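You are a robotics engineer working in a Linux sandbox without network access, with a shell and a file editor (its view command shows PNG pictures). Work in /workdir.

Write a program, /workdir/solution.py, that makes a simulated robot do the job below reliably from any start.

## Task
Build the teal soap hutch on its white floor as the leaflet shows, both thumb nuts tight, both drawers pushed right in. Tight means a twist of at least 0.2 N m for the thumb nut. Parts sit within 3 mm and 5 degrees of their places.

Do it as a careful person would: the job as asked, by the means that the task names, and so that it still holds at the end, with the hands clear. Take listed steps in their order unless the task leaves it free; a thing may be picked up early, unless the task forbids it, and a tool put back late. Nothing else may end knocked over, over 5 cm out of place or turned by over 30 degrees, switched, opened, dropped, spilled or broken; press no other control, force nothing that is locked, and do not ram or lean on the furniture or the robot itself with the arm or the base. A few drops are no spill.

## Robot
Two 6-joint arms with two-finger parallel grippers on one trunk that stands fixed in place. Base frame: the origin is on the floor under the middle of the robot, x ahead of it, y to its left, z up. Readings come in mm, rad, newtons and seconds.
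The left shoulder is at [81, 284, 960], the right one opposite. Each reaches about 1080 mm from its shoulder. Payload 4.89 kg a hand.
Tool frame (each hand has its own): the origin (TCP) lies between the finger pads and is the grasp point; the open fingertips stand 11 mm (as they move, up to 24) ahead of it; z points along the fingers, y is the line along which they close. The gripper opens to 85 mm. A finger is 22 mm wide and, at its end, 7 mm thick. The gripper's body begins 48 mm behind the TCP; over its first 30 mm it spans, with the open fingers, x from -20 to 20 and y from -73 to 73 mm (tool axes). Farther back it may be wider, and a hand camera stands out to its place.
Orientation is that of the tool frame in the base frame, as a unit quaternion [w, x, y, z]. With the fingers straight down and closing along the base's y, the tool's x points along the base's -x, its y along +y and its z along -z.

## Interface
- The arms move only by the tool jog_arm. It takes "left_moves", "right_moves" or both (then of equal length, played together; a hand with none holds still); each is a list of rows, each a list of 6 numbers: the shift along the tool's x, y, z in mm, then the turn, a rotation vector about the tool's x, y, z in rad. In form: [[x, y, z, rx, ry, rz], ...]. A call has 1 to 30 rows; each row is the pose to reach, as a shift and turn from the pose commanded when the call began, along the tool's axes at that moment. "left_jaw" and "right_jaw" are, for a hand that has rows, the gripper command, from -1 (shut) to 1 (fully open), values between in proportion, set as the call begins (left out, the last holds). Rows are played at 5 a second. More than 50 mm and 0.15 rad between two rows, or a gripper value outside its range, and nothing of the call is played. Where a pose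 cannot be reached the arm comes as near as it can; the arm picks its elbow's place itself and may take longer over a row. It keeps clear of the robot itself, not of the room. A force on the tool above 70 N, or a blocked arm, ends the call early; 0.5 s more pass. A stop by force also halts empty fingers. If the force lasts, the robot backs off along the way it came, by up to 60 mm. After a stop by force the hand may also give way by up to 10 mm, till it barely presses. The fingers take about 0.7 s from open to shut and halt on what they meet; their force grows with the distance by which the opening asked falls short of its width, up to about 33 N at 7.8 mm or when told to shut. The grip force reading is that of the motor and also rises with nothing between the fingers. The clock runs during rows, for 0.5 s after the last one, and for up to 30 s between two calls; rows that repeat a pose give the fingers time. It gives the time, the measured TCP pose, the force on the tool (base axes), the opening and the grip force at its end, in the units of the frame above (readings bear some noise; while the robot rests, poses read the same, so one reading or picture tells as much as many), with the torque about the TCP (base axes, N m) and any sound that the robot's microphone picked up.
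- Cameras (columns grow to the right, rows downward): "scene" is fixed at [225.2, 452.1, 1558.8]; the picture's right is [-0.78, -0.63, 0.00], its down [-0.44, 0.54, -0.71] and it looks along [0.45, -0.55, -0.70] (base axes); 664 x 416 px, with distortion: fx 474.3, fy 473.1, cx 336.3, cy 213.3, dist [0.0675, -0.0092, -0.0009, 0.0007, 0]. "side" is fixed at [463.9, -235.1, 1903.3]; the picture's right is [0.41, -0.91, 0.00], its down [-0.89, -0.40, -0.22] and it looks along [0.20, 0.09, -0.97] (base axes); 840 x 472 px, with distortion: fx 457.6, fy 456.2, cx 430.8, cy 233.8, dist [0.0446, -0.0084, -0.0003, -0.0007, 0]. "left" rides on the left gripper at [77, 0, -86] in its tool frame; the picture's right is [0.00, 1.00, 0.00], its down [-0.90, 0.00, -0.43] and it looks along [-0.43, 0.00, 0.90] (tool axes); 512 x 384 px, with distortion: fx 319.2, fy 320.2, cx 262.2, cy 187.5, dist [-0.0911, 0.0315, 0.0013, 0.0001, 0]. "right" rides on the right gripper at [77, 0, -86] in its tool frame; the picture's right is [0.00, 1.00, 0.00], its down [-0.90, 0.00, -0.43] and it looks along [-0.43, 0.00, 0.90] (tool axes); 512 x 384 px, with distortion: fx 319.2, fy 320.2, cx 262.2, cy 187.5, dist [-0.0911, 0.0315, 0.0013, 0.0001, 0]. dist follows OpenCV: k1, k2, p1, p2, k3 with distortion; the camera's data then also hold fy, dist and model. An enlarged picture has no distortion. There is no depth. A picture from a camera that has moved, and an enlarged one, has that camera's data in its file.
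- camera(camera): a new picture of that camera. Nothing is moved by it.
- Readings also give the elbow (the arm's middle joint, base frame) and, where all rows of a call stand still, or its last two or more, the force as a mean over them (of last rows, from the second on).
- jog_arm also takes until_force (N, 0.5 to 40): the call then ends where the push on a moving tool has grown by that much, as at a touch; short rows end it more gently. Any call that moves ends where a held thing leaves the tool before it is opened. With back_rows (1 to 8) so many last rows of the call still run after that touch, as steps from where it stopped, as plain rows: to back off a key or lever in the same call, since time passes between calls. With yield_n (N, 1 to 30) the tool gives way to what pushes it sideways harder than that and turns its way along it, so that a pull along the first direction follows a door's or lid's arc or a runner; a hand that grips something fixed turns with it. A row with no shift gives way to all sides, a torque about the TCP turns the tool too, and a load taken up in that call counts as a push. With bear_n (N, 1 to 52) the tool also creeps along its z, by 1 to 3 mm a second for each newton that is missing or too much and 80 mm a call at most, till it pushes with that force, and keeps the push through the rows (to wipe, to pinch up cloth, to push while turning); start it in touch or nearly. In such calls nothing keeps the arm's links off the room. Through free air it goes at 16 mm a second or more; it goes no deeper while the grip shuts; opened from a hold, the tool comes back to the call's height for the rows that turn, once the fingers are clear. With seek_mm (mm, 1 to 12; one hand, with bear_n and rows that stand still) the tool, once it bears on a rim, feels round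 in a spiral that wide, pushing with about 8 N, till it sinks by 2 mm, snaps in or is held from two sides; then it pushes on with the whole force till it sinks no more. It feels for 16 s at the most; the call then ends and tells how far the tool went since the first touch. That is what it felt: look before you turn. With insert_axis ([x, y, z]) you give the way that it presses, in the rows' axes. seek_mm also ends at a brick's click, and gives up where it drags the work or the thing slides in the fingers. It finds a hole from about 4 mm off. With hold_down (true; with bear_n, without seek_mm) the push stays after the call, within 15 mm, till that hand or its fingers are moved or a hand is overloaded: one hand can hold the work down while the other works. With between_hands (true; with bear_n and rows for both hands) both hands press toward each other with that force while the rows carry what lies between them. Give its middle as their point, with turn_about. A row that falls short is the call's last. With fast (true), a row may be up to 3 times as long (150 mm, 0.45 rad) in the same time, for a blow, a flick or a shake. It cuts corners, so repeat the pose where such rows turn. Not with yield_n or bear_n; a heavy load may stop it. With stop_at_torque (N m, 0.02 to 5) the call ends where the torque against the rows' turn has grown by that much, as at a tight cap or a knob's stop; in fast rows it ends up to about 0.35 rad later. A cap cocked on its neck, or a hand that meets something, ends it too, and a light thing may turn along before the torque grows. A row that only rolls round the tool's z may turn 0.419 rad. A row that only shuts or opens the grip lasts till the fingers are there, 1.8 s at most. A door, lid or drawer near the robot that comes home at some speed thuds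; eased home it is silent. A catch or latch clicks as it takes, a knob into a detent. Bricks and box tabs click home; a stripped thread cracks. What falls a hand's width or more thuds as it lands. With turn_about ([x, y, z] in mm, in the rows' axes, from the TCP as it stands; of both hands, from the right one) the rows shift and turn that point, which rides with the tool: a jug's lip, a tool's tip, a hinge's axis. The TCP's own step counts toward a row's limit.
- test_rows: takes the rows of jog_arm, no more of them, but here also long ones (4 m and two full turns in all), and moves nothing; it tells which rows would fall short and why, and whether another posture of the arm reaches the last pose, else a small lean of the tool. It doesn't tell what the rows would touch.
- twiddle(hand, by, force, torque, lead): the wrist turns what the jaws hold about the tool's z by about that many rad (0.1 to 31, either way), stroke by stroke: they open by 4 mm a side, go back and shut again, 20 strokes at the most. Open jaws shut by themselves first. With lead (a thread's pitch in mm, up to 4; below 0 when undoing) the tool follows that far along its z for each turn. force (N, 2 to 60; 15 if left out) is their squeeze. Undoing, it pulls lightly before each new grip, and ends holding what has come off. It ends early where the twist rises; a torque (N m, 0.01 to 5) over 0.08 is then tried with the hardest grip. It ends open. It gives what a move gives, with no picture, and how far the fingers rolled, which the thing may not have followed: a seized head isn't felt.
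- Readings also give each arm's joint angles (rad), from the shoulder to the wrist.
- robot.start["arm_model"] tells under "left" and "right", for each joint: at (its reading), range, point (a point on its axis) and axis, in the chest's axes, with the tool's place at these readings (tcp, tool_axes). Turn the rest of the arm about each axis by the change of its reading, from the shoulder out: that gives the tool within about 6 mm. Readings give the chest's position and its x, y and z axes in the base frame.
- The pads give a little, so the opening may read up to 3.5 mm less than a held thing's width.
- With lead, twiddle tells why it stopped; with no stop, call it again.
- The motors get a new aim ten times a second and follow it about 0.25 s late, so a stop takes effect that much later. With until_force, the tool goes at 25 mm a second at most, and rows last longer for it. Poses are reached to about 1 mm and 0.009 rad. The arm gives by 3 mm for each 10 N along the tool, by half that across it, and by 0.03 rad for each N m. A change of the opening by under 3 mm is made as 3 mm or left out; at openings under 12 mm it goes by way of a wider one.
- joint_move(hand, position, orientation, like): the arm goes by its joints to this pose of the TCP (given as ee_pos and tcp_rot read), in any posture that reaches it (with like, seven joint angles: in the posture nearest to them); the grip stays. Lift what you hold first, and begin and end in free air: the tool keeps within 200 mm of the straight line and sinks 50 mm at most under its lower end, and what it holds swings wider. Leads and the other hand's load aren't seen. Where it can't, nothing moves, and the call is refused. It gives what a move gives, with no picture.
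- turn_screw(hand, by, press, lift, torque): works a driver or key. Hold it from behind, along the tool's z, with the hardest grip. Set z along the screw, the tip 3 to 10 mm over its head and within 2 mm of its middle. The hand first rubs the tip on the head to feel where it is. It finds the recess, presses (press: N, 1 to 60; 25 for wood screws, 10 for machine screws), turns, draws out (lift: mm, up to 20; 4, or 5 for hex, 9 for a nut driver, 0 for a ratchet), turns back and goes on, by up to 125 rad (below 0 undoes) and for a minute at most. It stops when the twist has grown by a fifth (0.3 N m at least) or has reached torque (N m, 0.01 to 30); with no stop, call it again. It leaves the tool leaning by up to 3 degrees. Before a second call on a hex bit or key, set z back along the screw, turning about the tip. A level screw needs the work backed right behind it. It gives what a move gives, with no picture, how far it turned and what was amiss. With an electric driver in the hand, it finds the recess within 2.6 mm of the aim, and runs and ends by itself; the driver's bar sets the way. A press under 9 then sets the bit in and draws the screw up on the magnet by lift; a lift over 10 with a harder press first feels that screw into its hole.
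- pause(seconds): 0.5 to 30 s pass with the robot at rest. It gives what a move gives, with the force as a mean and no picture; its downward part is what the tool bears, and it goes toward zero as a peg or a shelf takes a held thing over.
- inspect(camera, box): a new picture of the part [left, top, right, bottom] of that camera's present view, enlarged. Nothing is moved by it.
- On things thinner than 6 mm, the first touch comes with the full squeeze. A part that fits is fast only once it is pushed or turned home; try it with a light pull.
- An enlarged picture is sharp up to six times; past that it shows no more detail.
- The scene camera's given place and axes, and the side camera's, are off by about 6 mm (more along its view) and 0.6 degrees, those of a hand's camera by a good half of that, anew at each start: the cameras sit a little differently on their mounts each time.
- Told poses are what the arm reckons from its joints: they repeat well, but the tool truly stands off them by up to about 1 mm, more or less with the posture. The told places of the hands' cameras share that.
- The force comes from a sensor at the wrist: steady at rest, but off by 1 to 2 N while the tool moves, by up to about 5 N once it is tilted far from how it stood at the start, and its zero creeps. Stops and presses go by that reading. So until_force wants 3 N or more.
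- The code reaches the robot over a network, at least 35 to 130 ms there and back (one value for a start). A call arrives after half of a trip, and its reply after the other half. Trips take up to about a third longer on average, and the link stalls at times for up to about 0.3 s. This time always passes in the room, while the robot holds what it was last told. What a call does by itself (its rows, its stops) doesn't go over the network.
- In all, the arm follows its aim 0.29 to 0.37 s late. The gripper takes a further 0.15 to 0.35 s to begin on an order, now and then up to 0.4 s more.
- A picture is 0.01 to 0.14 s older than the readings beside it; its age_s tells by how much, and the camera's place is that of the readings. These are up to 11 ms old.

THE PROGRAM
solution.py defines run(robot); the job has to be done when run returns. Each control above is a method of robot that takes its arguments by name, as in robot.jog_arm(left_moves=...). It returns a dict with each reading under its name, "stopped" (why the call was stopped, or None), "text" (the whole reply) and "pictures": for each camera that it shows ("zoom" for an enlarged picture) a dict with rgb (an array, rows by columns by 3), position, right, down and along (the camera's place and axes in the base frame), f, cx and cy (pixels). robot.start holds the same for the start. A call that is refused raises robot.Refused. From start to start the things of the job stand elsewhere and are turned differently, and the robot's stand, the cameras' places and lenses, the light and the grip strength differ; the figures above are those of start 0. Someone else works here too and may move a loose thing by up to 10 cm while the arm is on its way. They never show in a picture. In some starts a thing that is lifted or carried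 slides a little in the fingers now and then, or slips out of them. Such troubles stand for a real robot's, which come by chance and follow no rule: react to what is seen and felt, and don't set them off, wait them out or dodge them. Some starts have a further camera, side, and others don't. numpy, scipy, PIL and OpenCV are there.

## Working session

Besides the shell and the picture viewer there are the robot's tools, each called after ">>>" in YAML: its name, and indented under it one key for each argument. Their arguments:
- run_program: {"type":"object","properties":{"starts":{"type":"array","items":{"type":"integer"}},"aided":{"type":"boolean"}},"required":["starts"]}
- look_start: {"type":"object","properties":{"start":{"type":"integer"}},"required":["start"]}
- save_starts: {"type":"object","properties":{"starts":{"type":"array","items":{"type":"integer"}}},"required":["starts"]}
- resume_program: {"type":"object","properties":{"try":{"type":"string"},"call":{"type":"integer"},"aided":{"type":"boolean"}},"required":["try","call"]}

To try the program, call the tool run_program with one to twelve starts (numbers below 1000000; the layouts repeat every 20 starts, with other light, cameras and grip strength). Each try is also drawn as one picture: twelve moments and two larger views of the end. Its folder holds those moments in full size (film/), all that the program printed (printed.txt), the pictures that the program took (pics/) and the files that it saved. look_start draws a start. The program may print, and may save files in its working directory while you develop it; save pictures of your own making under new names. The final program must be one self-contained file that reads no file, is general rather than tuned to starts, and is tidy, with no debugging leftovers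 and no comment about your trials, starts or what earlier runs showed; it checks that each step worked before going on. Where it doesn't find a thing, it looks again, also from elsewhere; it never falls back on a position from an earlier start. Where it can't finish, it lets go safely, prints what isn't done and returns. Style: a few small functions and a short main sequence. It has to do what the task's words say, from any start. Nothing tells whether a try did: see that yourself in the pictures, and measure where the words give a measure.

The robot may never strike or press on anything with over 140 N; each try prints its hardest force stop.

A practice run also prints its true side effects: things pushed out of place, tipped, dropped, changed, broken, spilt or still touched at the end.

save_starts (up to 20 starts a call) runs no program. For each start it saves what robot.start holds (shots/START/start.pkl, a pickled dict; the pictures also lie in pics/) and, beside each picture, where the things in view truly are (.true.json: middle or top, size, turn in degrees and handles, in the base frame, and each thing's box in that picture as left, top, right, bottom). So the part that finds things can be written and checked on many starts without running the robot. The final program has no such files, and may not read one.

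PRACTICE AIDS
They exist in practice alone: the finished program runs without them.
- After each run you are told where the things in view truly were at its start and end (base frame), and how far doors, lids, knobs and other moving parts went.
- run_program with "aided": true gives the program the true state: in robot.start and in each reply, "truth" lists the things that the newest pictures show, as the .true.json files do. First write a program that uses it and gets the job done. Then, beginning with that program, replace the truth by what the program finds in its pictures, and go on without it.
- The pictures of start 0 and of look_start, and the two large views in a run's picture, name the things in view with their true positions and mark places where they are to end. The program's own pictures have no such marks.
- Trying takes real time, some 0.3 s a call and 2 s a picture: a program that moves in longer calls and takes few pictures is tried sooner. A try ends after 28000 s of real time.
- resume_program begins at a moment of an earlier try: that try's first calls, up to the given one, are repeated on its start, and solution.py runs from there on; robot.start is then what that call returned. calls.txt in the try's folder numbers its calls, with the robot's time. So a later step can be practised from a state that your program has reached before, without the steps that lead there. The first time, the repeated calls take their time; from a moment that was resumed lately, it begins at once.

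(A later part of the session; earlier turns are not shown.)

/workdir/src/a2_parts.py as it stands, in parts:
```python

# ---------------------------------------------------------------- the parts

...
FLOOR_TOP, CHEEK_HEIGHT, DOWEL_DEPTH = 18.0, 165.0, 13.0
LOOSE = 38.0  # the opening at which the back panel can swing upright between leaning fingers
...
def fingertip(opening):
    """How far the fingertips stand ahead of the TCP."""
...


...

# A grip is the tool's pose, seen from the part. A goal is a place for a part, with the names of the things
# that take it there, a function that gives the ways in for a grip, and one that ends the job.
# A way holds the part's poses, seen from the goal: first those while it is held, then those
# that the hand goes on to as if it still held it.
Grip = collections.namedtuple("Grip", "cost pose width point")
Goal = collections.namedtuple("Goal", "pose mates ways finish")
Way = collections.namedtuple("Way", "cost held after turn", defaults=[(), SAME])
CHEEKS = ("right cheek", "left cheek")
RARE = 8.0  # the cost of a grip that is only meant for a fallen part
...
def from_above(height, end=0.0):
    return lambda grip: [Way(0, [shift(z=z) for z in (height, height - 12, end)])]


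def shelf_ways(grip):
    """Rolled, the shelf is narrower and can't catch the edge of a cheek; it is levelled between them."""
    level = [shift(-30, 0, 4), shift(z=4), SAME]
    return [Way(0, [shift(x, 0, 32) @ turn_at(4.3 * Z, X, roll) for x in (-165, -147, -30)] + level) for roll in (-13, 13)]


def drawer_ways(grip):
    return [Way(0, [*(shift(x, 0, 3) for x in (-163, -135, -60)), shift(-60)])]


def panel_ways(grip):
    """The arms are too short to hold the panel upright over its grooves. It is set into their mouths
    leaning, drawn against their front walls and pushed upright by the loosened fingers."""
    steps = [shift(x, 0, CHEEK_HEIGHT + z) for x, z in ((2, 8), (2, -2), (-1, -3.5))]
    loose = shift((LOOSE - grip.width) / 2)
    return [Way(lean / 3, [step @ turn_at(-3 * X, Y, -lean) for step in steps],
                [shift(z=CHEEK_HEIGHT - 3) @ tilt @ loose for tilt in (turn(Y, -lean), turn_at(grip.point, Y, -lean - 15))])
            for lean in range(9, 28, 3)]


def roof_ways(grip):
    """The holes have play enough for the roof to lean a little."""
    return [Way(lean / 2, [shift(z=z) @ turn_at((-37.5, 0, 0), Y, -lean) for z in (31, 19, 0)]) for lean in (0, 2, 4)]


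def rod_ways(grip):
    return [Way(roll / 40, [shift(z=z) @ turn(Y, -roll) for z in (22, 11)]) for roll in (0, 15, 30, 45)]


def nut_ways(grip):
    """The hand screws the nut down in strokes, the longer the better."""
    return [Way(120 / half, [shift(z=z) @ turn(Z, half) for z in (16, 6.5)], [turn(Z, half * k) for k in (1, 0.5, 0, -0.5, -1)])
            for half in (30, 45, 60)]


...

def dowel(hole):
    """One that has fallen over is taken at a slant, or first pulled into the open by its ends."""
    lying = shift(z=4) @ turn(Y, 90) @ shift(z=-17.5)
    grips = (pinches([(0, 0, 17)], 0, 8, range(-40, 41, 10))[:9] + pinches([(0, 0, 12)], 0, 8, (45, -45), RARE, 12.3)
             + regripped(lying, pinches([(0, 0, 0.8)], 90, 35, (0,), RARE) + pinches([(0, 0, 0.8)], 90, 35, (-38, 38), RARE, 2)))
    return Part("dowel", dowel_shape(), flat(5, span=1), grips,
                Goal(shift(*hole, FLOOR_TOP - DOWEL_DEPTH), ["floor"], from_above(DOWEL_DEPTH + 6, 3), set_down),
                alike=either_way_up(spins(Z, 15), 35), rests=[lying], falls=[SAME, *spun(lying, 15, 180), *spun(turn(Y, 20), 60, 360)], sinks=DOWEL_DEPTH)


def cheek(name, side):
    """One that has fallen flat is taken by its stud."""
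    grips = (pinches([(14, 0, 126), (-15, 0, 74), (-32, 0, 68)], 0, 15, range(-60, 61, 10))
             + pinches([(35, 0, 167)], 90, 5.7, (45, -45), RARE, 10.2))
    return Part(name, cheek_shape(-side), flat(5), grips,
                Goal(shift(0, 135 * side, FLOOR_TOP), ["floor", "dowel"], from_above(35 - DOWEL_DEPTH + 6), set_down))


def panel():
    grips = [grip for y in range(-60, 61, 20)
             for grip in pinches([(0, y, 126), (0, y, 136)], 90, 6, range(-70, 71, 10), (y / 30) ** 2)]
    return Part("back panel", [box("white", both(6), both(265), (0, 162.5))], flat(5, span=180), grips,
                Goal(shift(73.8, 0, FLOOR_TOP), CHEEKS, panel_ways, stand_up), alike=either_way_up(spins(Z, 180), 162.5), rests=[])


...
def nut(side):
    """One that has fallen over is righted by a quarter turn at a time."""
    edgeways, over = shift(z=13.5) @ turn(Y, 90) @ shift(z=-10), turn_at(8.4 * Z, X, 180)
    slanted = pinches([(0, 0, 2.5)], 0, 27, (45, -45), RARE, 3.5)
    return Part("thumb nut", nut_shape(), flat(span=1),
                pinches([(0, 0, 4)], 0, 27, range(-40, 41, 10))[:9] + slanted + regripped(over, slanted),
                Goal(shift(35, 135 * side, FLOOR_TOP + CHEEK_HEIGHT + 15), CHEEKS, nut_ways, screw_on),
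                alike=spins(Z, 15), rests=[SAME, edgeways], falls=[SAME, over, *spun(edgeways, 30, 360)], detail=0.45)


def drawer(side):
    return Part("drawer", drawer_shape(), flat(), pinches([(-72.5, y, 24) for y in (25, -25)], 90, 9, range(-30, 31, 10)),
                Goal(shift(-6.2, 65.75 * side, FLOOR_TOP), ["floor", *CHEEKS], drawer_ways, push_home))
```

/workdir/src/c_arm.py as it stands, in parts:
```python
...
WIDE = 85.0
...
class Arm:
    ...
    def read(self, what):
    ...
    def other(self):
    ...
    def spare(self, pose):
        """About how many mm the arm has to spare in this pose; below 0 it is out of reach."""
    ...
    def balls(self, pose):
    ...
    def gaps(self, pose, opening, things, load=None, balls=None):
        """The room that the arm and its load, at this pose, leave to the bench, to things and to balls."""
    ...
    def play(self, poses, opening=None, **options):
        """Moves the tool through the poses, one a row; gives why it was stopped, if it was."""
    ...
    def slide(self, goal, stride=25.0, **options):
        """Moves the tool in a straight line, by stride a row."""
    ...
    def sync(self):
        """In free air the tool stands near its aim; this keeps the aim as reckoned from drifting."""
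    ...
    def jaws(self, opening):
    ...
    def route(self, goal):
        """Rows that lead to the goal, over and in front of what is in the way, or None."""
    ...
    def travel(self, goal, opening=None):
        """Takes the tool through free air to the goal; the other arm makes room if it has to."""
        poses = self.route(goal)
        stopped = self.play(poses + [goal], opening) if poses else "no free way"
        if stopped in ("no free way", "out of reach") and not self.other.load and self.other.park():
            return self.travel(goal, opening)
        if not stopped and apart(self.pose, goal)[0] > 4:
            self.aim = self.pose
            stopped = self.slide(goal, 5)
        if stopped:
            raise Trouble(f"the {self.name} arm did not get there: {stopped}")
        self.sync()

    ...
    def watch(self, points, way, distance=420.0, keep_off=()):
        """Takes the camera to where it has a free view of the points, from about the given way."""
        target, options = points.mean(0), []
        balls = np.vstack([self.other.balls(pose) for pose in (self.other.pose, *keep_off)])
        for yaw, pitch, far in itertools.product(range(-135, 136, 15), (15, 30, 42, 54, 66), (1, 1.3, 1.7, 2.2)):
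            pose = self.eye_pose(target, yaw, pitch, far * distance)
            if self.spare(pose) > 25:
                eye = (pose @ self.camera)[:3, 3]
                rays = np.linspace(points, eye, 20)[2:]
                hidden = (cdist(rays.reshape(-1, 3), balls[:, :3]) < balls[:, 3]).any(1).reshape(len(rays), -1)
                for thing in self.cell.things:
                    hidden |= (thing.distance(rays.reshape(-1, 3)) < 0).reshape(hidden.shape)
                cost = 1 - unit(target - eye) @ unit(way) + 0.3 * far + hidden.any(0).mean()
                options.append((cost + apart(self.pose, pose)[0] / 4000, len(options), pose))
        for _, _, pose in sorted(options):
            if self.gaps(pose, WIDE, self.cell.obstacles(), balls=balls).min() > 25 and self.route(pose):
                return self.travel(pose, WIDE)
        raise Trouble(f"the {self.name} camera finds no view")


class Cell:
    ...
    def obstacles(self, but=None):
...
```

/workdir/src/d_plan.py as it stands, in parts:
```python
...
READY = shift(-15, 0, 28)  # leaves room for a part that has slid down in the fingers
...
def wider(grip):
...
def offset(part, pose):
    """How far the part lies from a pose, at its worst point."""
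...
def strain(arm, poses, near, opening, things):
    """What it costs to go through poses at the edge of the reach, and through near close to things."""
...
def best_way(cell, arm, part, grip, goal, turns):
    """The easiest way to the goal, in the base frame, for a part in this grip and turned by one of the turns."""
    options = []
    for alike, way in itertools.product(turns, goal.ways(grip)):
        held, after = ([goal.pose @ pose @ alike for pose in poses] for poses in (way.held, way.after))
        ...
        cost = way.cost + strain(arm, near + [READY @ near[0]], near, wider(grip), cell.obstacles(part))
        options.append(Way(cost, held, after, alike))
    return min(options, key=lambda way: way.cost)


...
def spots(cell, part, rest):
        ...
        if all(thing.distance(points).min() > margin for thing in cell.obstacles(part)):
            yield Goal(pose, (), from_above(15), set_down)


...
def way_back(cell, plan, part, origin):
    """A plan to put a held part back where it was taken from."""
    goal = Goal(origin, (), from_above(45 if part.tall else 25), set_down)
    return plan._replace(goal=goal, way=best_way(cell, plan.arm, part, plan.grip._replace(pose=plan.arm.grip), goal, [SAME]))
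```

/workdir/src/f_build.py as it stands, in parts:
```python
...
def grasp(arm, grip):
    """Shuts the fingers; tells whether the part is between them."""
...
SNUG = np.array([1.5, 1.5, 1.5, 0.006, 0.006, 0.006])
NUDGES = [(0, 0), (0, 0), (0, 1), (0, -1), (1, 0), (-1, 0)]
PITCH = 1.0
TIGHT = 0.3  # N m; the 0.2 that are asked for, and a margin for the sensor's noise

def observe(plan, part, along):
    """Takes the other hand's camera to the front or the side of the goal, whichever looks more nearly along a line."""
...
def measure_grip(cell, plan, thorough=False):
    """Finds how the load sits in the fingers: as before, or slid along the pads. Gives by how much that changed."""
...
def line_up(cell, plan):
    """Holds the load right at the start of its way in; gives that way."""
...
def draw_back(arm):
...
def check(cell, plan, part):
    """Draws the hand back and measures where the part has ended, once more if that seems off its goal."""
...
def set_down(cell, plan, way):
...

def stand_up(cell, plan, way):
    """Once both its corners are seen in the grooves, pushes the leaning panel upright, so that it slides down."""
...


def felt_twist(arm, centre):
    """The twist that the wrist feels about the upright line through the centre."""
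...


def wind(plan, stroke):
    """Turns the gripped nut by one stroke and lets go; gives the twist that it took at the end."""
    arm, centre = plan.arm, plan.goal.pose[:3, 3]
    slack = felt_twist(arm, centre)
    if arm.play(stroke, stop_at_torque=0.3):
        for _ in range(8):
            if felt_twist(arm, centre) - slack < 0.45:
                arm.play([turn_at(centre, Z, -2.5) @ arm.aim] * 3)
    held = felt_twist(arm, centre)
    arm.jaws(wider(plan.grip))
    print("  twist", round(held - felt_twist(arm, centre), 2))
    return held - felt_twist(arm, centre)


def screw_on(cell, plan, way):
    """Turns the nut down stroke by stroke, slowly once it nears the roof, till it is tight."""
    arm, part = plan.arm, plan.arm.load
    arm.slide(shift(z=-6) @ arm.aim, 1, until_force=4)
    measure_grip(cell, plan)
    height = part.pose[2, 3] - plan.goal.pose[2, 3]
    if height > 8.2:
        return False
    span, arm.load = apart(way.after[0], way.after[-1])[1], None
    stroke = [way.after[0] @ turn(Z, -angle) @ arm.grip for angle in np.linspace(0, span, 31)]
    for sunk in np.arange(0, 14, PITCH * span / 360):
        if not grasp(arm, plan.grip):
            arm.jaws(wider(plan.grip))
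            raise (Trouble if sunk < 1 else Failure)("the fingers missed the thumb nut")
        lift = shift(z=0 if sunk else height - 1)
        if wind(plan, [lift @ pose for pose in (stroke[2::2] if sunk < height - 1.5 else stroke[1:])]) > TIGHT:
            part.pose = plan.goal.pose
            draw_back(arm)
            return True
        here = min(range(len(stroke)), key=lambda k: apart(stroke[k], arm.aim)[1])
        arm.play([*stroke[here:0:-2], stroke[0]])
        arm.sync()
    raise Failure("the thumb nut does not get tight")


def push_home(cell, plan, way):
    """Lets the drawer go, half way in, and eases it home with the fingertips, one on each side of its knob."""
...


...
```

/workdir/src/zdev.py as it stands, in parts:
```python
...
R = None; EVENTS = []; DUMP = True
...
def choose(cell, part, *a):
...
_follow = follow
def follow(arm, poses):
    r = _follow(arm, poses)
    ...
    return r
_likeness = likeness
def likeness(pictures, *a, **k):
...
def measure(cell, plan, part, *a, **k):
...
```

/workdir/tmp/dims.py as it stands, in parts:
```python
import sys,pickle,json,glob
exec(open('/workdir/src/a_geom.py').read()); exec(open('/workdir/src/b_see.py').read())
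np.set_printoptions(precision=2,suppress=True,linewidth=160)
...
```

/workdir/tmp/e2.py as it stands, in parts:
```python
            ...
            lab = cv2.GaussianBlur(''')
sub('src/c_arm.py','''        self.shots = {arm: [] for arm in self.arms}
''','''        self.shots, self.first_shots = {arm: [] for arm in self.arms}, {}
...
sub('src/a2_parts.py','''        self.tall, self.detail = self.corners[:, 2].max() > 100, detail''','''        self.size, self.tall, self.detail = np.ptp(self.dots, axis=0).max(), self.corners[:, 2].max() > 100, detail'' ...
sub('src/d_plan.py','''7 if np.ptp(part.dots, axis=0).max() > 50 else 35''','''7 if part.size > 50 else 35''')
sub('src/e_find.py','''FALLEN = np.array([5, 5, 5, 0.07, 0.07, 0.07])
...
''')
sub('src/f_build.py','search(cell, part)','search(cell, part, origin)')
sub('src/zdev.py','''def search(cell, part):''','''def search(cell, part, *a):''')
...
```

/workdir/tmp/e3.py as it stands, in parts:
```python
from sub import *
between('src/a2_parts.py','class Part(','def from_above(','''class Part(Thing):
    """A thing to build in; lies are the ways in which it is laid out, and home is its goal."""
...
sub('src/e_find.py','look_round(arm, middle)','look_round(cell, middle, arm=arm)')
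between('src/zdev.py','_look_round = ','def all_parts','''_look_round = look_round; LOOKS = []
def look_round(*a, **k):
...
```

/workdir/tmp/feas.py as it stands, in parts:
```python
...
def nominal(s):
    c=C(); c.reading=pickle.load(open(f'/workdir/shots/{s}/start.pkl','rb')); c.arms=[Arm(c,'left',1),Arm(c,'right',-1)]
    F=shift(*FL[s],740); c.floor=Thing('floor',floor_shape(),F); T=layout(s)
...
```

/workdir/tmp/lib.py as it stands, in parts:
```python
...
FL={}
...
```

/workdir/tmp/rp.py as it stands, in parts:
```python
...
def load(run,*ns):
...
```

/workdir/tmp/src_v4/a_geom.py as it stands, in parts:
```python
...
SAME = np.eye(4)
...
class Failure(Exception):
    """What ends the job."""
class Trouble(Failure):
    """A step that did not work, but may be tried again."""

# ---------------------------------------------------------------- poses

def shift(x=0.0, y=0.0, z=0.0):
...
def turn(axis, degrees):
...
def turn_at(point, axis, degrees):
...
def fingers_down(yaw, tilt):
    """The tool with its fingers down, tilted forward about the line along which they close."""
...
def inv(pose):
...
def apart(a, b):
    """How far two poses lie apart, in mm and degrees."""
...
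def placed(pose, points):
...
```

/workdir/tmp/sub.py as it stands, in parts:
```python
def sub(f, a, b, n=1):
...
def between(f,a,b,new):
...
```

```bash
cd /workdir/tmp; python - <<'E'
from sub import *
f='src/a2_parts.py'
between(f,"# A grip is the tool's pose","CHEEKS = (","""# A grip is the tool's pose, seen from the part. A goal is a place for a part, with the names of the things
# that take it there and a function that gives the ways in for a grip. A way holds the part's poses, seen
# from the goal, up to where a function takes over to finish, and those that the hand then goes on to.
Grip = collections.namedtuple("Grip", "cost pose width point")
Goal = collections.namedtuple("Goal", "pose mates ways")
Way = collections.namedtuple("Way", "cost held finish after turn", defaults=[(), SAME])
""")
sub(f,"for z in (height, height - 12, end)])]","for z in (height, height - 12, end)], set_down)]")
sub(f,"""    return [Way(0, [shift(x, 0, 32) @ turn_at(4.3 * Z, X, roll) for x in (-165, -147, -30)] + level) for roll in (-13, 13)]""",
"""    return [Way(0, [shift(x, 0, 32) @ turn_at(4.3 * Z, X, roll) for x in (-165, -147, -30)] + level, set_down)
            for roll in (-13, 13)]""")
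sub(f,"(-163, -135, -60)), shift(-60)])]","(-163, -135, -60)), shift(-60)], push_home)]")
between(f,"def panel_ways","def roof_ways",'''def panel_ways(grip):
    """The panel is set into the mouths of its grooves leaning, and drawn against their front walls.
    An arm that is too short to hold it upright then pushes it upright with loosened fingers."""
    def leaning(lean):
        return [shift(x, 0, CHEEK_HEIGHT + z) @ turn_at(-3 * X, Y, -lean) for x, z in ((2, 8), (2, -2), (-1, -3.5))]

    def pushed(lean):
        tilts = turn(Y, -lean), turn_at(grip.point, Y, -lean - 15)
        return [shift(z=CHEEK_HEIGHT - 3) @ tilt @ shift((LOOSE - grip.width) / 2) for tilt in tilts]

    return [Way(0, leaning(9), lower_in, [shift(z=z) for z in (CHEEK_HEIGHT - 5, CHEEK_HEIGHT - 20, 80, 0)]),
            *(Way(7 + lean / 3, leaning(lean), stand_up, pushed(lean)) for lean in range(9, 28, 3))]


''')
sub(f,"for z in (31, 19, 0)]) for lean in (0, 2, 4)]","for z in (31, 19, 0)], set_down) for lean in (0, 2, 4)]")
sub(f,"for z in (22, 11)]) for roll","for z in (22, 11)], set_down) for roll")
sub(f,"""for z in (16, 6.5)], [turn(Z, half * k) for k in (1, 0.5, 0, -0.5, -1)])
            for half in (30, 45, 60)]""","""for z in (16, 6.5)], screw_on,
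                [turn(Z, half * k) for k in (1, 0.5, 0, -0.5, -1)]) for half in (30, 45, 60)]""")
for x in (", set_down),\n",", set_down))\n",", stand_up), alike",", screw_on),\n",", push_home))\n"):
    s=open('/workdir/'+f).read(); i=s.index('def dowel(hole)'); head,tail=s[:i],s[i:]
    assert x in tail,x
    open('/workdir/'+f,'w').write(head+tail.replace(x,x[x.index(')'):]))
f='src/d_plan.py'
sub(f,"options.append(Way(cost, held, after, alike))","options.append(Way(cost, held, way.finish, after, alike))")
sub(f,"from_above(15), set_down)","from_above(15))")
sub(f,"from_above(45 if part.tall else 25), set_down)","from_above(45 if part.tall else 25))")
f='src/f_build.py'
sub(f,"TIGHT = 0.3  # N m; the 0.2 that are asked for, and a margin for the sensor's noise","TIGHT = 0.2  # N m")
between(f,"def follow","# ------",'''def follow(arm, poses, finish):
    """Leads the load gently through the poses and finishes there; tells whether that worked, and backs out if not."""
    back = []
    for pose in poses:
        back.insert(0, arm.aim)
        stride = np.clip(apart(arm.load.pose, pose)[0] / 10, 1.2, 5)
        if arm.slide(pose @ arm.grip, stride, until_force=7) and offset(arm.load, pose) > 2.5:
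            break
    else:
        if finish():
            return True
    for pose in back:
        arm.slide(pose, 8)
    return False


def put_in(cell, plan, part):
    arm = plan.arm
    arm.travel(READY @ plan.way.held[0] @ arm.grip)
    observe(plan, part, arm.pose[:3, 1])
    for nudge in NUDGES:
        way = line_up(cell, plan)
        if follow(arm, [shift(*nudge) @ pose for pose in way.held], lambda: way.finish(cell, plan, way)):
            return
        arm.slide(READY @ arm.aim, 8)
    raise Trouble(f"the {part.name} does not go in")


''')
between(f,"def stand_up","def felt_twist",'''def feet_in(cell, plan):
    """Tells whether both corners of the leaning panel are seen in the grooves."""
    measure_grip(cell, plan)
    heights = placed(inv(plan.goal.pose) @ plan.arm.load.pose, plan.arm.load.corners)[:, 2]
    print("  feet", heights.reshape(2, 2, 2).min((0, 2)) - CHEEK_HEIGHT)
    return heights.reshape(2, 2, 2).min((0, 2)).max() < CHEEK_HEIGHT - 1.6


def lower_in(cell, plan, way):
    return feet_in(cell, plan) and follow(plan.arm, way.after, lambda: set_down(cell, plan, way))


def reach_under(cell, arm, part):
    """Leads the open fingers under the panel, if they get there; gives the poses that let it down and draw them out."""
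    poses = [part.home.pose @ shift(x, 0, z) @ fingers_down(0, tilt) @ shift(11, 0, -fingertip(WIDE))
             for x, z, tilt in ((-190, 150, 70), (11, 144, 70), (11, 90, 55), (10, 20, 40), (-20, 24, 40))]
    if strain(arm, poses, poses, WIDE, cell.obstacles(part)) == np.inf or not arm.route(poses[0]):
        return []
    arm.travel(poses[0], WIDE)
    return poses[:1] if arm.slide(poses[1], 12) else poses[2:]


def stand_up(cell, plan, way):
    """Pushes the leaning panel upright, so that it slides down its grooves, on the other hand's fingers if they reach."""
    arm, part, home = plan.arm, plan.arm.load, plan.goal.pose
    if not feet_in(cell, plan):
        return False
    way_down = reach_under(cell, arm.other, part)
    leaning, arm.load = arm.aim, None
    arm.jaws(wider(plan.grip) - 4)
    arm.slide(way.after[0] @ arm.grip, 4, opening=LOOSE)
    arm.slide(way.after[1] @ arm.grip, 3, until_force=5)
    for pose in way_down:
        arm.other.slide(pose, 5, until_force=10)
    part.pose = home
    observe(plan, part, X)
    measure(cell, plan, part, [(home, SNUG), (home @ shift(z=CHEEK_HEIGHT), 4 * SNUG)])
    if offset(part, home) < 50:
        return check(cell, plan, part)
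    arm.slide(leaning, 3, until_force=5)
    if not grasp(arm, plan.grip):
        raise Trouble("the back panel is stuck in its grooves")
    arm.load, part.pose = part, arm.pose @ inv(arm.grip)
    return False


''')
between(f,"def wind","def push_home",'''def wind(plan, stroke):
    """Turns the gripped nut by one stroke and lets go. Where a twist ends the stroke, the hand creeps on
    till that is ample or the fingers slip. Gives the twist that the nut then took."""
    arm, centre, twists = plan.arm, plan.goal.pose[:3, 3], []
    ample = felt_twist(arm, centre) + 2.3 * TIGHT
    if arm.play(stroke, stop_at_torque=1.25 * TIGHT):
        while len(twists) < 7 and max(twists, default=-np.inf) < ample:
            arm.play([turn_at(centre, Z, -2.5) @ arm.aim] * 3)
            twists.append(felt_twist(arm, centre))
    arm.jaws(wider(plan.grip))
    print("  twist", twists and round(np.mean(sorted(twists)[-2:]) - felt_twist(arm, centre), 2))
    return np.mean(sorted(twists)[-2:]) - felt_twist(arm, centre) if twists else 0.0


def screw_on(cell, plan, way):
    """Turns the nut down stroke by stroke, slowly once it nears the roof, till it is tight.
    The more strokes in a row say so, the less margin is kept for the sensor's noise."""
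    arm, part = plan.arm, plan.arm.load
    arm.slide(shift(z=-6) @ arm.aim, 1, until_force=4)
    measure_grip(cell, plan)
    height = part.pose[2, 3] - plan.goal.pose[2, 3]
    if height > 8.2:
        return False
    angles, twists, arm.load = np.linspace(0, apart(way.after[0], way.after[-1])[1], 31), [0.0], None
    stroke, lift = [way.after[0] @ turn(Z, -angle) @ arm.grip for angle in angles], shift(z=height - 1)
    while height > -7 and len(twists) < 90:
        if not grasp(arm, plan.grip):
            arm.jaws(wider(plan.grip))
            raise (Trouble if len(twists) < 4 else Failure)("the fingers missed the thumb nut")
        twists.append(wind(plan, [lift @ pose for pose in (stroke[2::2] if height > 1.5 else stroke[1:])]))
        if any(min(twists[-count:]) > TIGHT * (1 + count ** -2) for count in (1, 2, 3)):
            part.pose = plan.goal.pose
            draw_back(arm)
            return True
        here = min(range(len(stroke)), key=lambda k: apart(stroke[k], arm.aim)[1])
        height, lift = height - PITCH * angles[here] / 360, SAME
        arm.play([*stroke[here:0:-2], stroke[0]])
        arm.sync()
    raise Failure("the thumb nut does not get tight")


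''')
f='src/zdev.py'
between(f,"def follow","_likeness",'''def follow(arm, poses, finish):
    name = arm.load.name; r = _follow(arm, poses, finish)
    if not r: EVENTS.append(f"jam {name[:7]}#{R.n}")
    return r
''')
sub(f,"""lean {np.degrees(np.arccos(min(1, pl.way.held[0][2, 2]))):.0f}\"""","""lean {np.degrees(np.arccos(min(1, pl.way.held[0][2, 2]))):.0f} {pl.way.finish.__name__}\"""")
E
grep -n "Goal(" ../src/*.py
cat > p3.py <<'E'
from feas import *
for s in map(int,sys.argv[1:]):
    c,parts=nominal(s)
    for p in parts[:6]: p.pose=p.home.pose
    p=parts[6]; t0=time.time(); pl=choose(c,p,p.home); a=pl.arm; f=a.other; H=p.home.pose; o=''
    sp=min(a.spare(q@pl.grip.pose) for q in pl.way.held+list(pl.way.after))
    if pl.way.finish is stand_up:
        poses = [p.home.pose @ shift(x, 0, z) @ fingers_down(0, tilt) @ shift(11, 0, -fingertip(WIDE)) for x, z, tilt in ((-190, 150, 70), (11, 144, 70), (11, 90, 55), (10, 20, 40), (-20, 24, 40))]
        o=[round(f.gaps(q,WIDE,c.obstacles(p)).min()) for q in poses], round(f.gaps(poses[0],WIDE,[],balls=a.balls(pl.way.held[-1]@pl.grip.pose))[-1]), round(min(f.spare(q) for q in poses))
    else: o=a.gaps(pl.way.after[-1]@pl.grip.pose,20,c.obstacles(p)).min().round(1)
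    print(s,FL[s],a.name,round(pl.cost,1),pl.grip.point,'tilt',round(np.degrees(np.arccos(-pl.grip.pose[2,2]))),'lean',round(np.degrees(np.arccos(pl.way.held[0][2,2]))),pl.way.finish.__name__,round(sp),o,round(time.time()-t0),flush=True)
E
(OMP_NUM_THREADS=1 python p3.py 0 5 2 3 6 8 > o0.txt 2>&1 &); OMP_NUM_THREADS=1 python p3.py 12 16 17 18 10 11 15 > o1.txt 2>&1; sleep 15; cat o0.txt o1.txt
```

```text
../src/a2_parts.py:196:                Goal(shift(*hole, FLOOR_TOP - DOWEL_DEPTH), ["floor"], from_above(DOWEL_DEPTH + 6, 3)),
../src/a2_parts.py:205:                Goal(shift(0, 135 * side, FLOOR_TOP), ["floor", "dowel"], from_above(35 - DOWEL_DEPTH + 6)))
../src/a2_parts.py:212:                Goal(shift(73.8, 0, FLOOR_TOP), CHEEKS, panel_ways), alike=either_way_up(spins(Z, 180), 162.5), rests=[])
../src/a2_parts.py:217:                Goal(shift(-7, 0, FLOOR_TOP + 60), CHEEKS, shelf_ways))
../src/a2_parts.py:223:    return Part("rod", rod_shape(), flat(29, 3, 180), grips, Goal(shift(-60, 0, FLOOR_TOP + 91.5), CHEEKS, rod_ways),
../src/a2_parts.py:231:                Goal(shift(47.5, 0, FLOOR_TOP + CHEEK_HEIGHT), CHEEKS, roof_ways))
../src/a2_parts.py:240:                Goal(shift(35, 135 * side, FLOOR_TOP + CHEEK_HEIGHT + 15), CHEEKS, nut_ways),
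../src/a2_parts.py:246:                Goal(shift(-6.2, 65.75 * side, FLOOR_TOP), ["floor", *CHEEKS], drawer_ways))
../src/d_plan.py:93:            yield Goal(pose, (), from_above(15))
../src/d_plan.py:124:    goal = Goal(origin, (), from_above(45 if part.tall else 25))
0 (850, -130) right 14.6 [  0.  40. 136.] tilt 60 lean 9 lower_in 18 7.3 9
5 (850, -280) right 12.5 [  0. -20. 126.] tilt 50 lean 9 lower_in 8 19.8 22
2 (850, -80) left 16.4 [  0. -20. 126.] tilt 40 lean 18 stand_up 41 ([82, 16, 25, 6, 10], 103, 123) 10
3 (850, -80) left 16.4 [  0. -20. 126.] tilt 40 lean 18 stand_up 42 ([82, 16, 25, 6, 10], 103, 123) 10
6 (850, -80) left 16.4 [  0. -20. 126.] tilt 40 lean 18 stand_up 41 ([82, 16, 25, 6, 10], 103, 123) 10
8 (850, -80) left 16.4 [  0. -20. 126.] tilt 40 lean 18 stand_up 42 ([82, 16, 25, 6, 10], 103, 123) 9
12 (900, -180) right 21.8 [  0. -60. 126.] tilt 50 lean 18 stand_up 52 ([86, -14, 6, -1, 10], 106, -57) 7
16 (900, -80) left 20.2 [  0. -20. 126.] tilt 40 lean 27 stand_up 27 ([82, 19, 26, 6, 10], 72, 77) 7
17 (900, -80) left 20.2 [  0. -20. 126.] tilt 40 lean 27 stand_up 27 ([82, 19, 26, 6, 10], 72, 77) 7
18 (900, -130) left 24.5 [  0. -60. 126.] tilt 40 lean 27 stand_up 23 ([82, 28, 34, 6, 10], 82, 96) 6
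10 (850, -80) left 16.4 [  0. -20. 126.] tilt 40 lean 18 stand_up 41 ([82, 16, 25, 6, 10], 103, 123) 10
11 (850, -80) left 16.4 [  0. -20. 126.] tilt 40 lean 18 stand_up 42 ([82, 16, 25, 6, 10], 103, 123) 10
15 (850, -80) left 16.4 [  0. -20. 126.] tilt 40 lean 18 stand_up 41 ([82, 16, 25, 6, 10], 103, 123) 10
```

```bash
cd /workdir/tmp; python - <<'E'
from sub import *
sub('src/a_geom.py','''# ---------------------------------------------------------------- poses''','''class Blocked(Trouble):
    """A move through free air that did not get there."""


# ---------------------------------------------------------------- poses''')
sub('src/c_arm.py','raise Trouble(f"the {self.name} arm did not get there','raise Blocked(f"the {self.name} arm did not get there')
sub('src/c_arm.py','''                return self.travel(pose, WIDE)
        raise''','''                with contextlib.suppress(Blocked):
                    return self.travel(pose, WIDE)
        raise''')
E
cd ..; python build.py dev; cd tmp; (OMP_NUM_THREADS=1 PYTHONHASHSEED=1 python mock.py 2 > m2.txt 2>&1 &); OMP_NUM_THREADS=1 PYTHONHASHSEED=1 python mock.py 7 > m.txt 2>&1; sleep 30; tail -n 2 m.txt m2.txt | cut -c1-400
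```

```text
1759 lines
==> m.txt <==
0#26:0.1 1#49:0.4 2#74:0.2 3#99:0.3 4#123:0.9 5#147:0.5 6#171:0.4 7#206:0.8 8#234:0.3 9#258:1.1 10#283:0.0 11#322:0.0 12#361:0.0 13#389:0.0 end #417 |  real 186s
TRUE [0.0, 0.0, 0.0, 0.0, 0.0, 0.0, 0.0, 0.0, 0.0, 0.0, 0.0, 0.0, 0.0, 0.0]

==> m2.txt <==
0#26:0.4 1#49:0.2 2#73:0.1 3#98:0.3 4#122:1.1 5#147:0.8 6#171:0.5 7#206:0.6 8#234:0.5 9#259:1.4 10#283:0.0 11#322:0.0 12#360:0.0 13#388:0.0 end #417 |  real 171s
TRUE [0.0, 0.0, 0.0, 0.0, 0.0, 0.0, 0.0, 0.0, 0.0, 0.0, 0.0, 0.0, 0.1, 0.0]
```

>>> run_program:
  starts: [80,81,82,83,85,86,87,92,94,96,97,98]
  aided: true

```text
start 80: the program ran to its end; ended at 2073 s after 922 calls; force stops 0; side effects: none; picture: runs/026_start80/film.png
truly, at the start (base frame, mm): hutch dowel middle [650.0, 279.0, 762.0], turned -90.0 degrees; hutch dowel middle [650.0, 243.0, 762.0], turned -90.0 degrees; hutch dowel middle [650.0, 207.0, 762.0], turned -90.0 degrees; hutch dowel middle [650.0, 171.0, 762.0], turned -90.0 degrees; left cheek middle [830.0, 216.0, 840.0], turned -90.0 degrees; right cheek middle [830.0, 154.0, 840.0], turned -90.0 degrees; back panel middle [835.0, 285.0, 826.0], turned 0.0 degrees; divided shelf middle [920.0, -451.0, 761.0], turned -101.0 degrees; token drawer middle [712.0, -386.0, 765.0], turned -87.0 degrees; token drawer middle [730.0, -624.0, 765.0], turned -2.0 degrees; gallery rod middle [845.0, 85.0, 769.0], turned 0.0 degrees; hutch roof middle [669.0, -140.0, 761.0], turned -91.0 degrees; thumb nut middle [684.0, 69.0, 748.0], turned -171.0 degrees; thumb nut middle [703.0, 151.0, 748.0], turned 168.0 degrees; hutch floor middle [850.0, -130.0, 755.0], turned -90.0 degrees
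truly, at the end (base frame, mm): hutch dowel middle [795.0, 4.0, 763.0], turned -117.0 degrees; hutch dowel middle [890.0, 3.0, 764.0], turned 137.0 degrees; hutch dowel middle [795.0, -265.0, 763.0], turned 111.0 degrees; hutch dowel middle [890.0, -266.0, 763.0], turned -97.0 degrees; left cheek middle [850.0, -1.0, 853.0], turned -90.0 degrees; right cheek middle [851.0, -261.0, 853.0], turned -91.0 degrees; back panel middle [925.0, -132.0, 839.0], turned 90.0 degrees; divided shelf middle [843.0, -131.0, 839.0], turned -90.0 degrees; token drawer middle [836.0, -66.0, 783.0], turned -90.0 degrees; token drawer middle [836.0, -196.0, 783.0], turned -90.0 degrees; gallery rod middle [790.0, -133.0, 850.0], turned 90.0 degrees; hutch roof middle [898.0, -131.0, 944.0], turned -90.0 degrees; thumb nut middle [886.0, -266.0, 946.0], turned -138.0 degrees; thumb nut middle [886.0, 3.0, 946.0], turned 144.0 degrees
                                                                                                                                                                                                                                                                                                                                                                                                                                                                                                                                                                                                                                                                                                                                                                                                                                                                                                                                                                                                                                                                                                                                                                                                                                                                                                                                                                                                                                                                                                                              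                                                                                                                                                                                                                                                                                                                                                                                                                                                                                                                                                                                                                                                                                                                                                                                                                                                                                
0#26:0.3 1#49:0.3 2#74:0.3 3#99:0.2 4#124:1.0 5#149:1.3 6#174:1.0 7#206:1.3 8#234:1.7 9#264:1.4 10#288:0.0 11#650:0.0 12#863:0.0 13#892:0.0 end #920 | search thumb n#296 real 4966s

start 81: the program ran to its end; ended at 1691 s after 709 calls; force stops 0; side effects: none; picture: runs/026_start81/film.png
truly, at the start (base frame, mm): hutch dowel middle [650.0, 279.0, 762.0], turned -90.0 degrees; hutch dowel middle [650.0, 243.0, 762.0], turned -90.0 degrees; hutch dowel middle [650.0, 207.0, 762.0], turned -90.0 degrees; hutch dowel middle [650.0, 171.0, 762.0], turned -90.0 degrees; left cheek middle [830.0, 216.0, 840.0], turned -90.0 degrees; right cheek middle [830.0, 154.0, 840.0], turned -90.0 degrees; back panel middle [835.0, 285.0, 826.0], turned 0.0 degrees; divided shelf middle [910.0, -439.0, 761.0], turned -95.0 degrees; token drawer middle [702.0, -388.0, 765.0], turned -91.0 degrees; token drawer middle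 [701.0, -631.0, 765.0], turned -151.0 degrees; gallery rod middle [845.0, 85.0, 769.0], turned 0.0 degrees; hutch roof middle [670.0, -143.0, 761.0], turned -89.0 degrees; thumb nut middle [640.0, 78.0, 748.0], turned -66.0 degrees; thumb nut middle [696.0, 147.0, 748.0], turned 134.0 degrees
truly, at the end (base frame, mm): hutch dowel middle [794.0, 5.0, 764.0], turned -133.0 degrees; hutch dowel middle [889.0, 5.0, 763.0], turned 133.0 degrees; hutch dowel middle [794.0, -265.0, 762.0], turned -94.0 degrees; hutch dowel middle [889.0, -265.0, 763.0], turned -106.0 degrees; left cheek middle [849.0, 1.0, 853.0], turned -90.0 degrees; right cheek middle [849.0, -261.0, 853.0], turned -90.0 degrees; back panel middle [923.0, -130.0, 839.0], turned 90.0 degrees; divided shelf middle [841.0, -130.0, 839.0], turned -90.0 degrees; token drawer middle [835.0, -65.0, 783.0], turned -90.0 degrees; token drawer middle [835.0, -196.0, 783.0], turned -90.0 degrees; gallery rod middle [789.0, -131.0, 850.0], turned 90.0 degrees; hutch roof middle [896.0, -129.0, 944.0], turned -90.0 degrees; thumb nut middle [884.0, -265.0, 946.0], turned -116.0 degrees; thumb nut middle [884.0, 5.0, 946.0], turned 121.0 degrees
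                                                                                                                                                                                                                                                                                                                                                                                                                                                                                                                                                                                                                                                                                                                                                                                                                                                                                                                                                                                                                                                                                                                                                                                                                                                                                                                                                                                                                                                                                                                                                                                                                                                                                                                                                                                                                                                                                                                                                                                                                                                                                                                                                                                                                                                                                                                            
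0#26:0.5 1#49:0.3 2#73:0.2 3#97:0.4 4#122:1.1 5#147:0.8 6#171:0.4 7#332:1.0 8#360:1.2 9#390:1.5 10#414:0.0 11#519:0.0 12#648:0.0 13#677:0.0 end #707 | jam back pa#196, jam back pa#212, jam back pa#228, jam back pa#244, jam back pa#260, jam back pa#276 real 3938s

start 82: the program ran to its end; ended at 1590 s after 642 calls; force stops 0; side effects: none; picture: runs/026_start82/film.png
truly, at the start (base frame, mm): hutch dowel middle [650.0, 329.0, 762.0], turned -90.0 degrees; hutch dowel middle [650.0, 293.0, 762.0], turned -90.0 degrees; hutch dowel middle [650.0, 257.0, 762.0], turned -90.0 degrees; hutch dowel middle [650.0, 221.0, 762.0], turned -90.0 degrees; left cheek middle [830.0, 266.0, 840.0], turned -90.0 degrees; right cheek middle [830.0, 204.0, 840.0], turned -90.0 degrees; back panel middle [835.0, 335.0, 826.0], turned 0.0 degrees; divided shelf middle [908.0, -386.0, 761.0], turned 94.0 degrees; token drawer middle [712.0, -328.0, 765.0], turned -93.0 degrees; token drawer middle [690.0, -512.0, 765.0], turned -22.0 degrees; gallery rod middle [845.0, 135.0, 769.0], turned 0.0 degrees; hutch roof middle [685.0, -83.0, 761.0], turned -89.0 degrees; thumb nut middle [634.0, 114.0, 748.0], turned -106.0 degrees; thumb nut middle [709.0, 238.0, 748.0], turned 13.0 degrees
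truly, at the end (base frame, mm): hutch dowel middle [795.0, 54.0, 762.0], turned -91.0 degrees; hutch dowel middle [889.0, 53.0, 763.0], turned 153.0 degrees; hutch dowel middle [794.0, -216.0, 762.0], turned -41.0 degrees; hutch dowel middle [889.0, -216.0, 763.0], turned -132.0 degrees; left cheek middle [849.0, 50.0, 853.0], turned -91.0 degrees; right cheek middle [849.0, -212.0, 853.0], turned -90.0 degrees; back panel middle [924.0, -81.0, 839.0], turned -90.0 degrees; divided shelf middle [841.0, -82.0, 839.0], turned -90.0 degrees; token drawer middle [835.0, -16.0, 783.0], turned -90.0 degrees; token drawer middle [835.0, -147.0, 783.0], turned -90.0 degrees; gallery rod middle [789.0, -83.0, 850.0], turned -90.0 degrees; hutch roof middle [897.0, -81.0, 944.0], turned -90.0 degrees; thumb nut middle [884.0, -217.0, 946.0], turned -155.0 degrees; thumb nut middle [885.0, 53.0, 946.0], turned 21.0 degrees
                                                                                                                                                                                                                                                                                                                                                                                                                                                                                                                                                                                                                                                                                                                                                                                                                                                                                                                                                                                                                                                                                                                                                                                                                                                                                                                                                                                                                                                                                                                              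                                                                                                                                                                                                                                                                                                                                                                                                                                                                                                                                                                                                                                                                                                                                                                                                                                                                      
0#26:0.3 1#49:0.3 2#73:0.2 3#97:0.2 4#121:1.0 5#146:0.7 6#170:0.5 7#205:1.0 8#233:1.4 9#258:1.6 10#282:0.0 11#428:0.0 12#583:0.0 13#612:0.0 end #640 | LOST#437, search thumb n#438 real 3736s

start 83: the program ran to its end; ended at 1670 s after 747 calls; force stops 0; side effects: none; picture: runs/026_start83/film.png
truly, at the start (base frame, mm): hutch dowel middle [650.0, 329.0, 762.0], turned -90.0 degrees; hutch dowel middle [650.0, 293.0, 762.0], turned -90.0 degrees; hutch dowel middle [650.0, 257.0, 762.0], turned -90.0 degrees; hutch dowel middle [650.0, 221.0, 762.0], turned -90.0 degrees; left cheek middle [830.0, 266.0, 840.0], turned -90.0 degrees; right cheek middle [830.0, 204.0, 840.0], turned -90.0 degrees; back panel middle [835.0, 335.0, 826.0], turned 0.0 degrees; divided shelf middle [902.0, -423.0, 761.0], turned -90.0 degrees; token drawer middle [711.0, -325.0, 765.0], turned -90.0 degrees; token drawer middle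 [703.0, -494.0, 765.0], turned 73.0 degrees; gallery rod middle [845.0, 135.0, 769.0], turned 0.0 degrees; hutch roof middle [682.0, -87.0, 761.0], turned -96.0 degrees; thumb nut middle [646.0, 101.0, 748.0], turned -92.0 degrees; thumb nut middle [696.0, 205.0, 748.0], turned -141.0 degrees; hutch floor middle [850.0, -80.0, 755.0], turned -90.0 degrees
truly, at the end (base frame, mm): hutch dowel middle [794.0, 55.0, 763.0], turned -112.0 degrees; hutch dowel middle [890.0, 54.0, 762.0], turned -175.0 degrees; hutch dowel middle [794.0, -217.0, 763.0], turned -71.0 degrees; hutch dowel middle [890.0, -216.0, 762.0], turned -81.0 degrees; left cheek middle [849.0, 50.0, 853.0], turned -91.0 degrees; right cheek middle [849.0, -212.0, 853.0], turned -90.0 degrees; back panel middle [924.0, -81.0, 839.0], turned -90.0 degrees; divided shelf middle [842.0, -82.0, 839.0], turned -90.0 degrees; token drawer middle [835.0, -14.0, 783.0], turned -90.0 degrees; token drawer middle [835.0, -146.0, 783.0], turned -90.0 degrees; gallery rod middle [789.0, -82.0, 850.0], turned -90.0 degrees; hutch roof middle [897.0, -80.0, 944.0], turned -90.0 degrees; thumb nut middle [885.0, -216.0, 946.0], turned -45.0 degrees; thumb nut middle [884.0, 54.0, 946.0], turned -140.0 degrees
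                                                                                                                                                                                                                                                                                                                                                                                                                                                                                                                                                                                                                                                                                                                                                                                                                                                                                                                                                                                                                                                                                                                                                                                                                                                                                                                                                                                                                                                                                                                                                                                                                                                                                                                                                                                                                                                                                                                                                                                                                                                                                                                                                                                                                                                                                                           
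0#26:0.4 1#49:0.2 2#73:0.3 3#98:0.3 4#122:0.6 5#147:1.1 6#171:0.3 7#344:1.4 8#371:1.2 9#395:1.4 10#419:0.0 11#571:0.0 12#686:0.0 13#714:0.0 end #745 | jam back pa#195, jam back pa#211, jam back pa#227, jam back pa#243, jam back pa#259, jam back pa#275, jam back pa#317 real 3849s

start 85: the program ran to its end; ended at 1782 s after 804 calls; force stops 0; side effects: none; picture: runs/026_start85/film.png
truly, at the start (base frame, mm): hutch dowel middle [650.0, 129.0, 762.0], turned -90.0 degrees; hutch dowel middle [650.0, 93.0, 762.0], turned -90.0 degrees; hutch dowel middle [650.0, 57.0, 762.0], turned -90.0 degrees; hutch dowel middle [650.0, 21.0, 762.0], turned -90.0 degrees; left cheek middle [830.0, 66.0, 840.0], turned -90.0 degrees; right cheek middle [830.0, 4.0, 840.0], turned -90.0 degrees; back panel middle [835.0, 135.0, 826.0], turned 0.0 degrees; divided shelf middle [905.0, -605.0, 761.0], turned -90.0 degrees; token drawer middle [699.0, -548.0, 765.0], turned -91.0 degrees; token drawer middle [711.0, -755.0, 765.0], turned -33.0 degrees; gallery rod middle [845.0, -65.0, 769.0], turned 0.0 degrees; hutch roof middle [696.0, -259.0, 761.0], turned -91.0 degrees; thumb nut middle [632.0, -56.0, 748.0], turned 66.0 degrees; thumb nut middle [696.0, -11.0, 748.0], turned 9.0 degrees
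truly, at the end (base frame, mm): hutch dowel middle [795.0, -146.0, 763.0], turned -82.0 degrees; hutch dowel middle [890.0, -147.0, 764.0], turned -171.0 degrees; hutch dowel middle [795.0, -415.0, 763.0], turned -73.0 degrees; hutch dowel middle [890.0, -416.0, 763.0], turned -97.0 degrees; left cheek middle [850.0, -151.0, 853.0], turned -91.0 degrees; right cheek middle [850.0, -412.0, 853.0], turned -91.0 degrees; back panel middle [924.0, -282.0, 839.0], turned 90.0 degrees; divided shelf middle [843.0, -281.0, 839.0], turned -91.0 degrees; token drawer middle [836.0, -216.0, 783.0], turned -90.0 degrees; token drawer middle [836.0, -346.0, 783.0], turned -90.0 degrees; gallery rod middle [790.0, -282.0, 850.0], turned 90.0 degrees; hutch roof middle [898.0, -281.0, 944.0], turned -90.0 degrees; thumb nut middle [885.0, -416.0, 946.0], turned -53.0 degrees; thumb nut middle [885.0, -147.0, 946.0], turned 53.0 degrees
                                                                                                                                                                                                                                                                                                                                                                                                                                                                                                                                                                                                                                                                                                                                                                                                                                                                                                                                                                                                                                                                                                                                                                                                                                                                                                                                                                                                                                                                                                                    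                                                                                                                                                                                                                                                                                                                                                                                                                                                                                                                                                                                                                                                                                                                                                                                                                                                                                            
0#49:0.1 1#73:0.2 2#97:0.3 3#121:0.4 4#145:1.1 5#169:0.8 6#193:0.8 7#243:0.5 8#272:1.8 9#296:0.8 10#321:0.0 11#426:0.0 12#745:0.0 13#773:0.0 end #803 | jam back pa#220 real 4129s

start 86: the program ran to its end; ended at 773 s after 319 calls; force stops 0; side effects: none; picture: runs/026_start86/film.png
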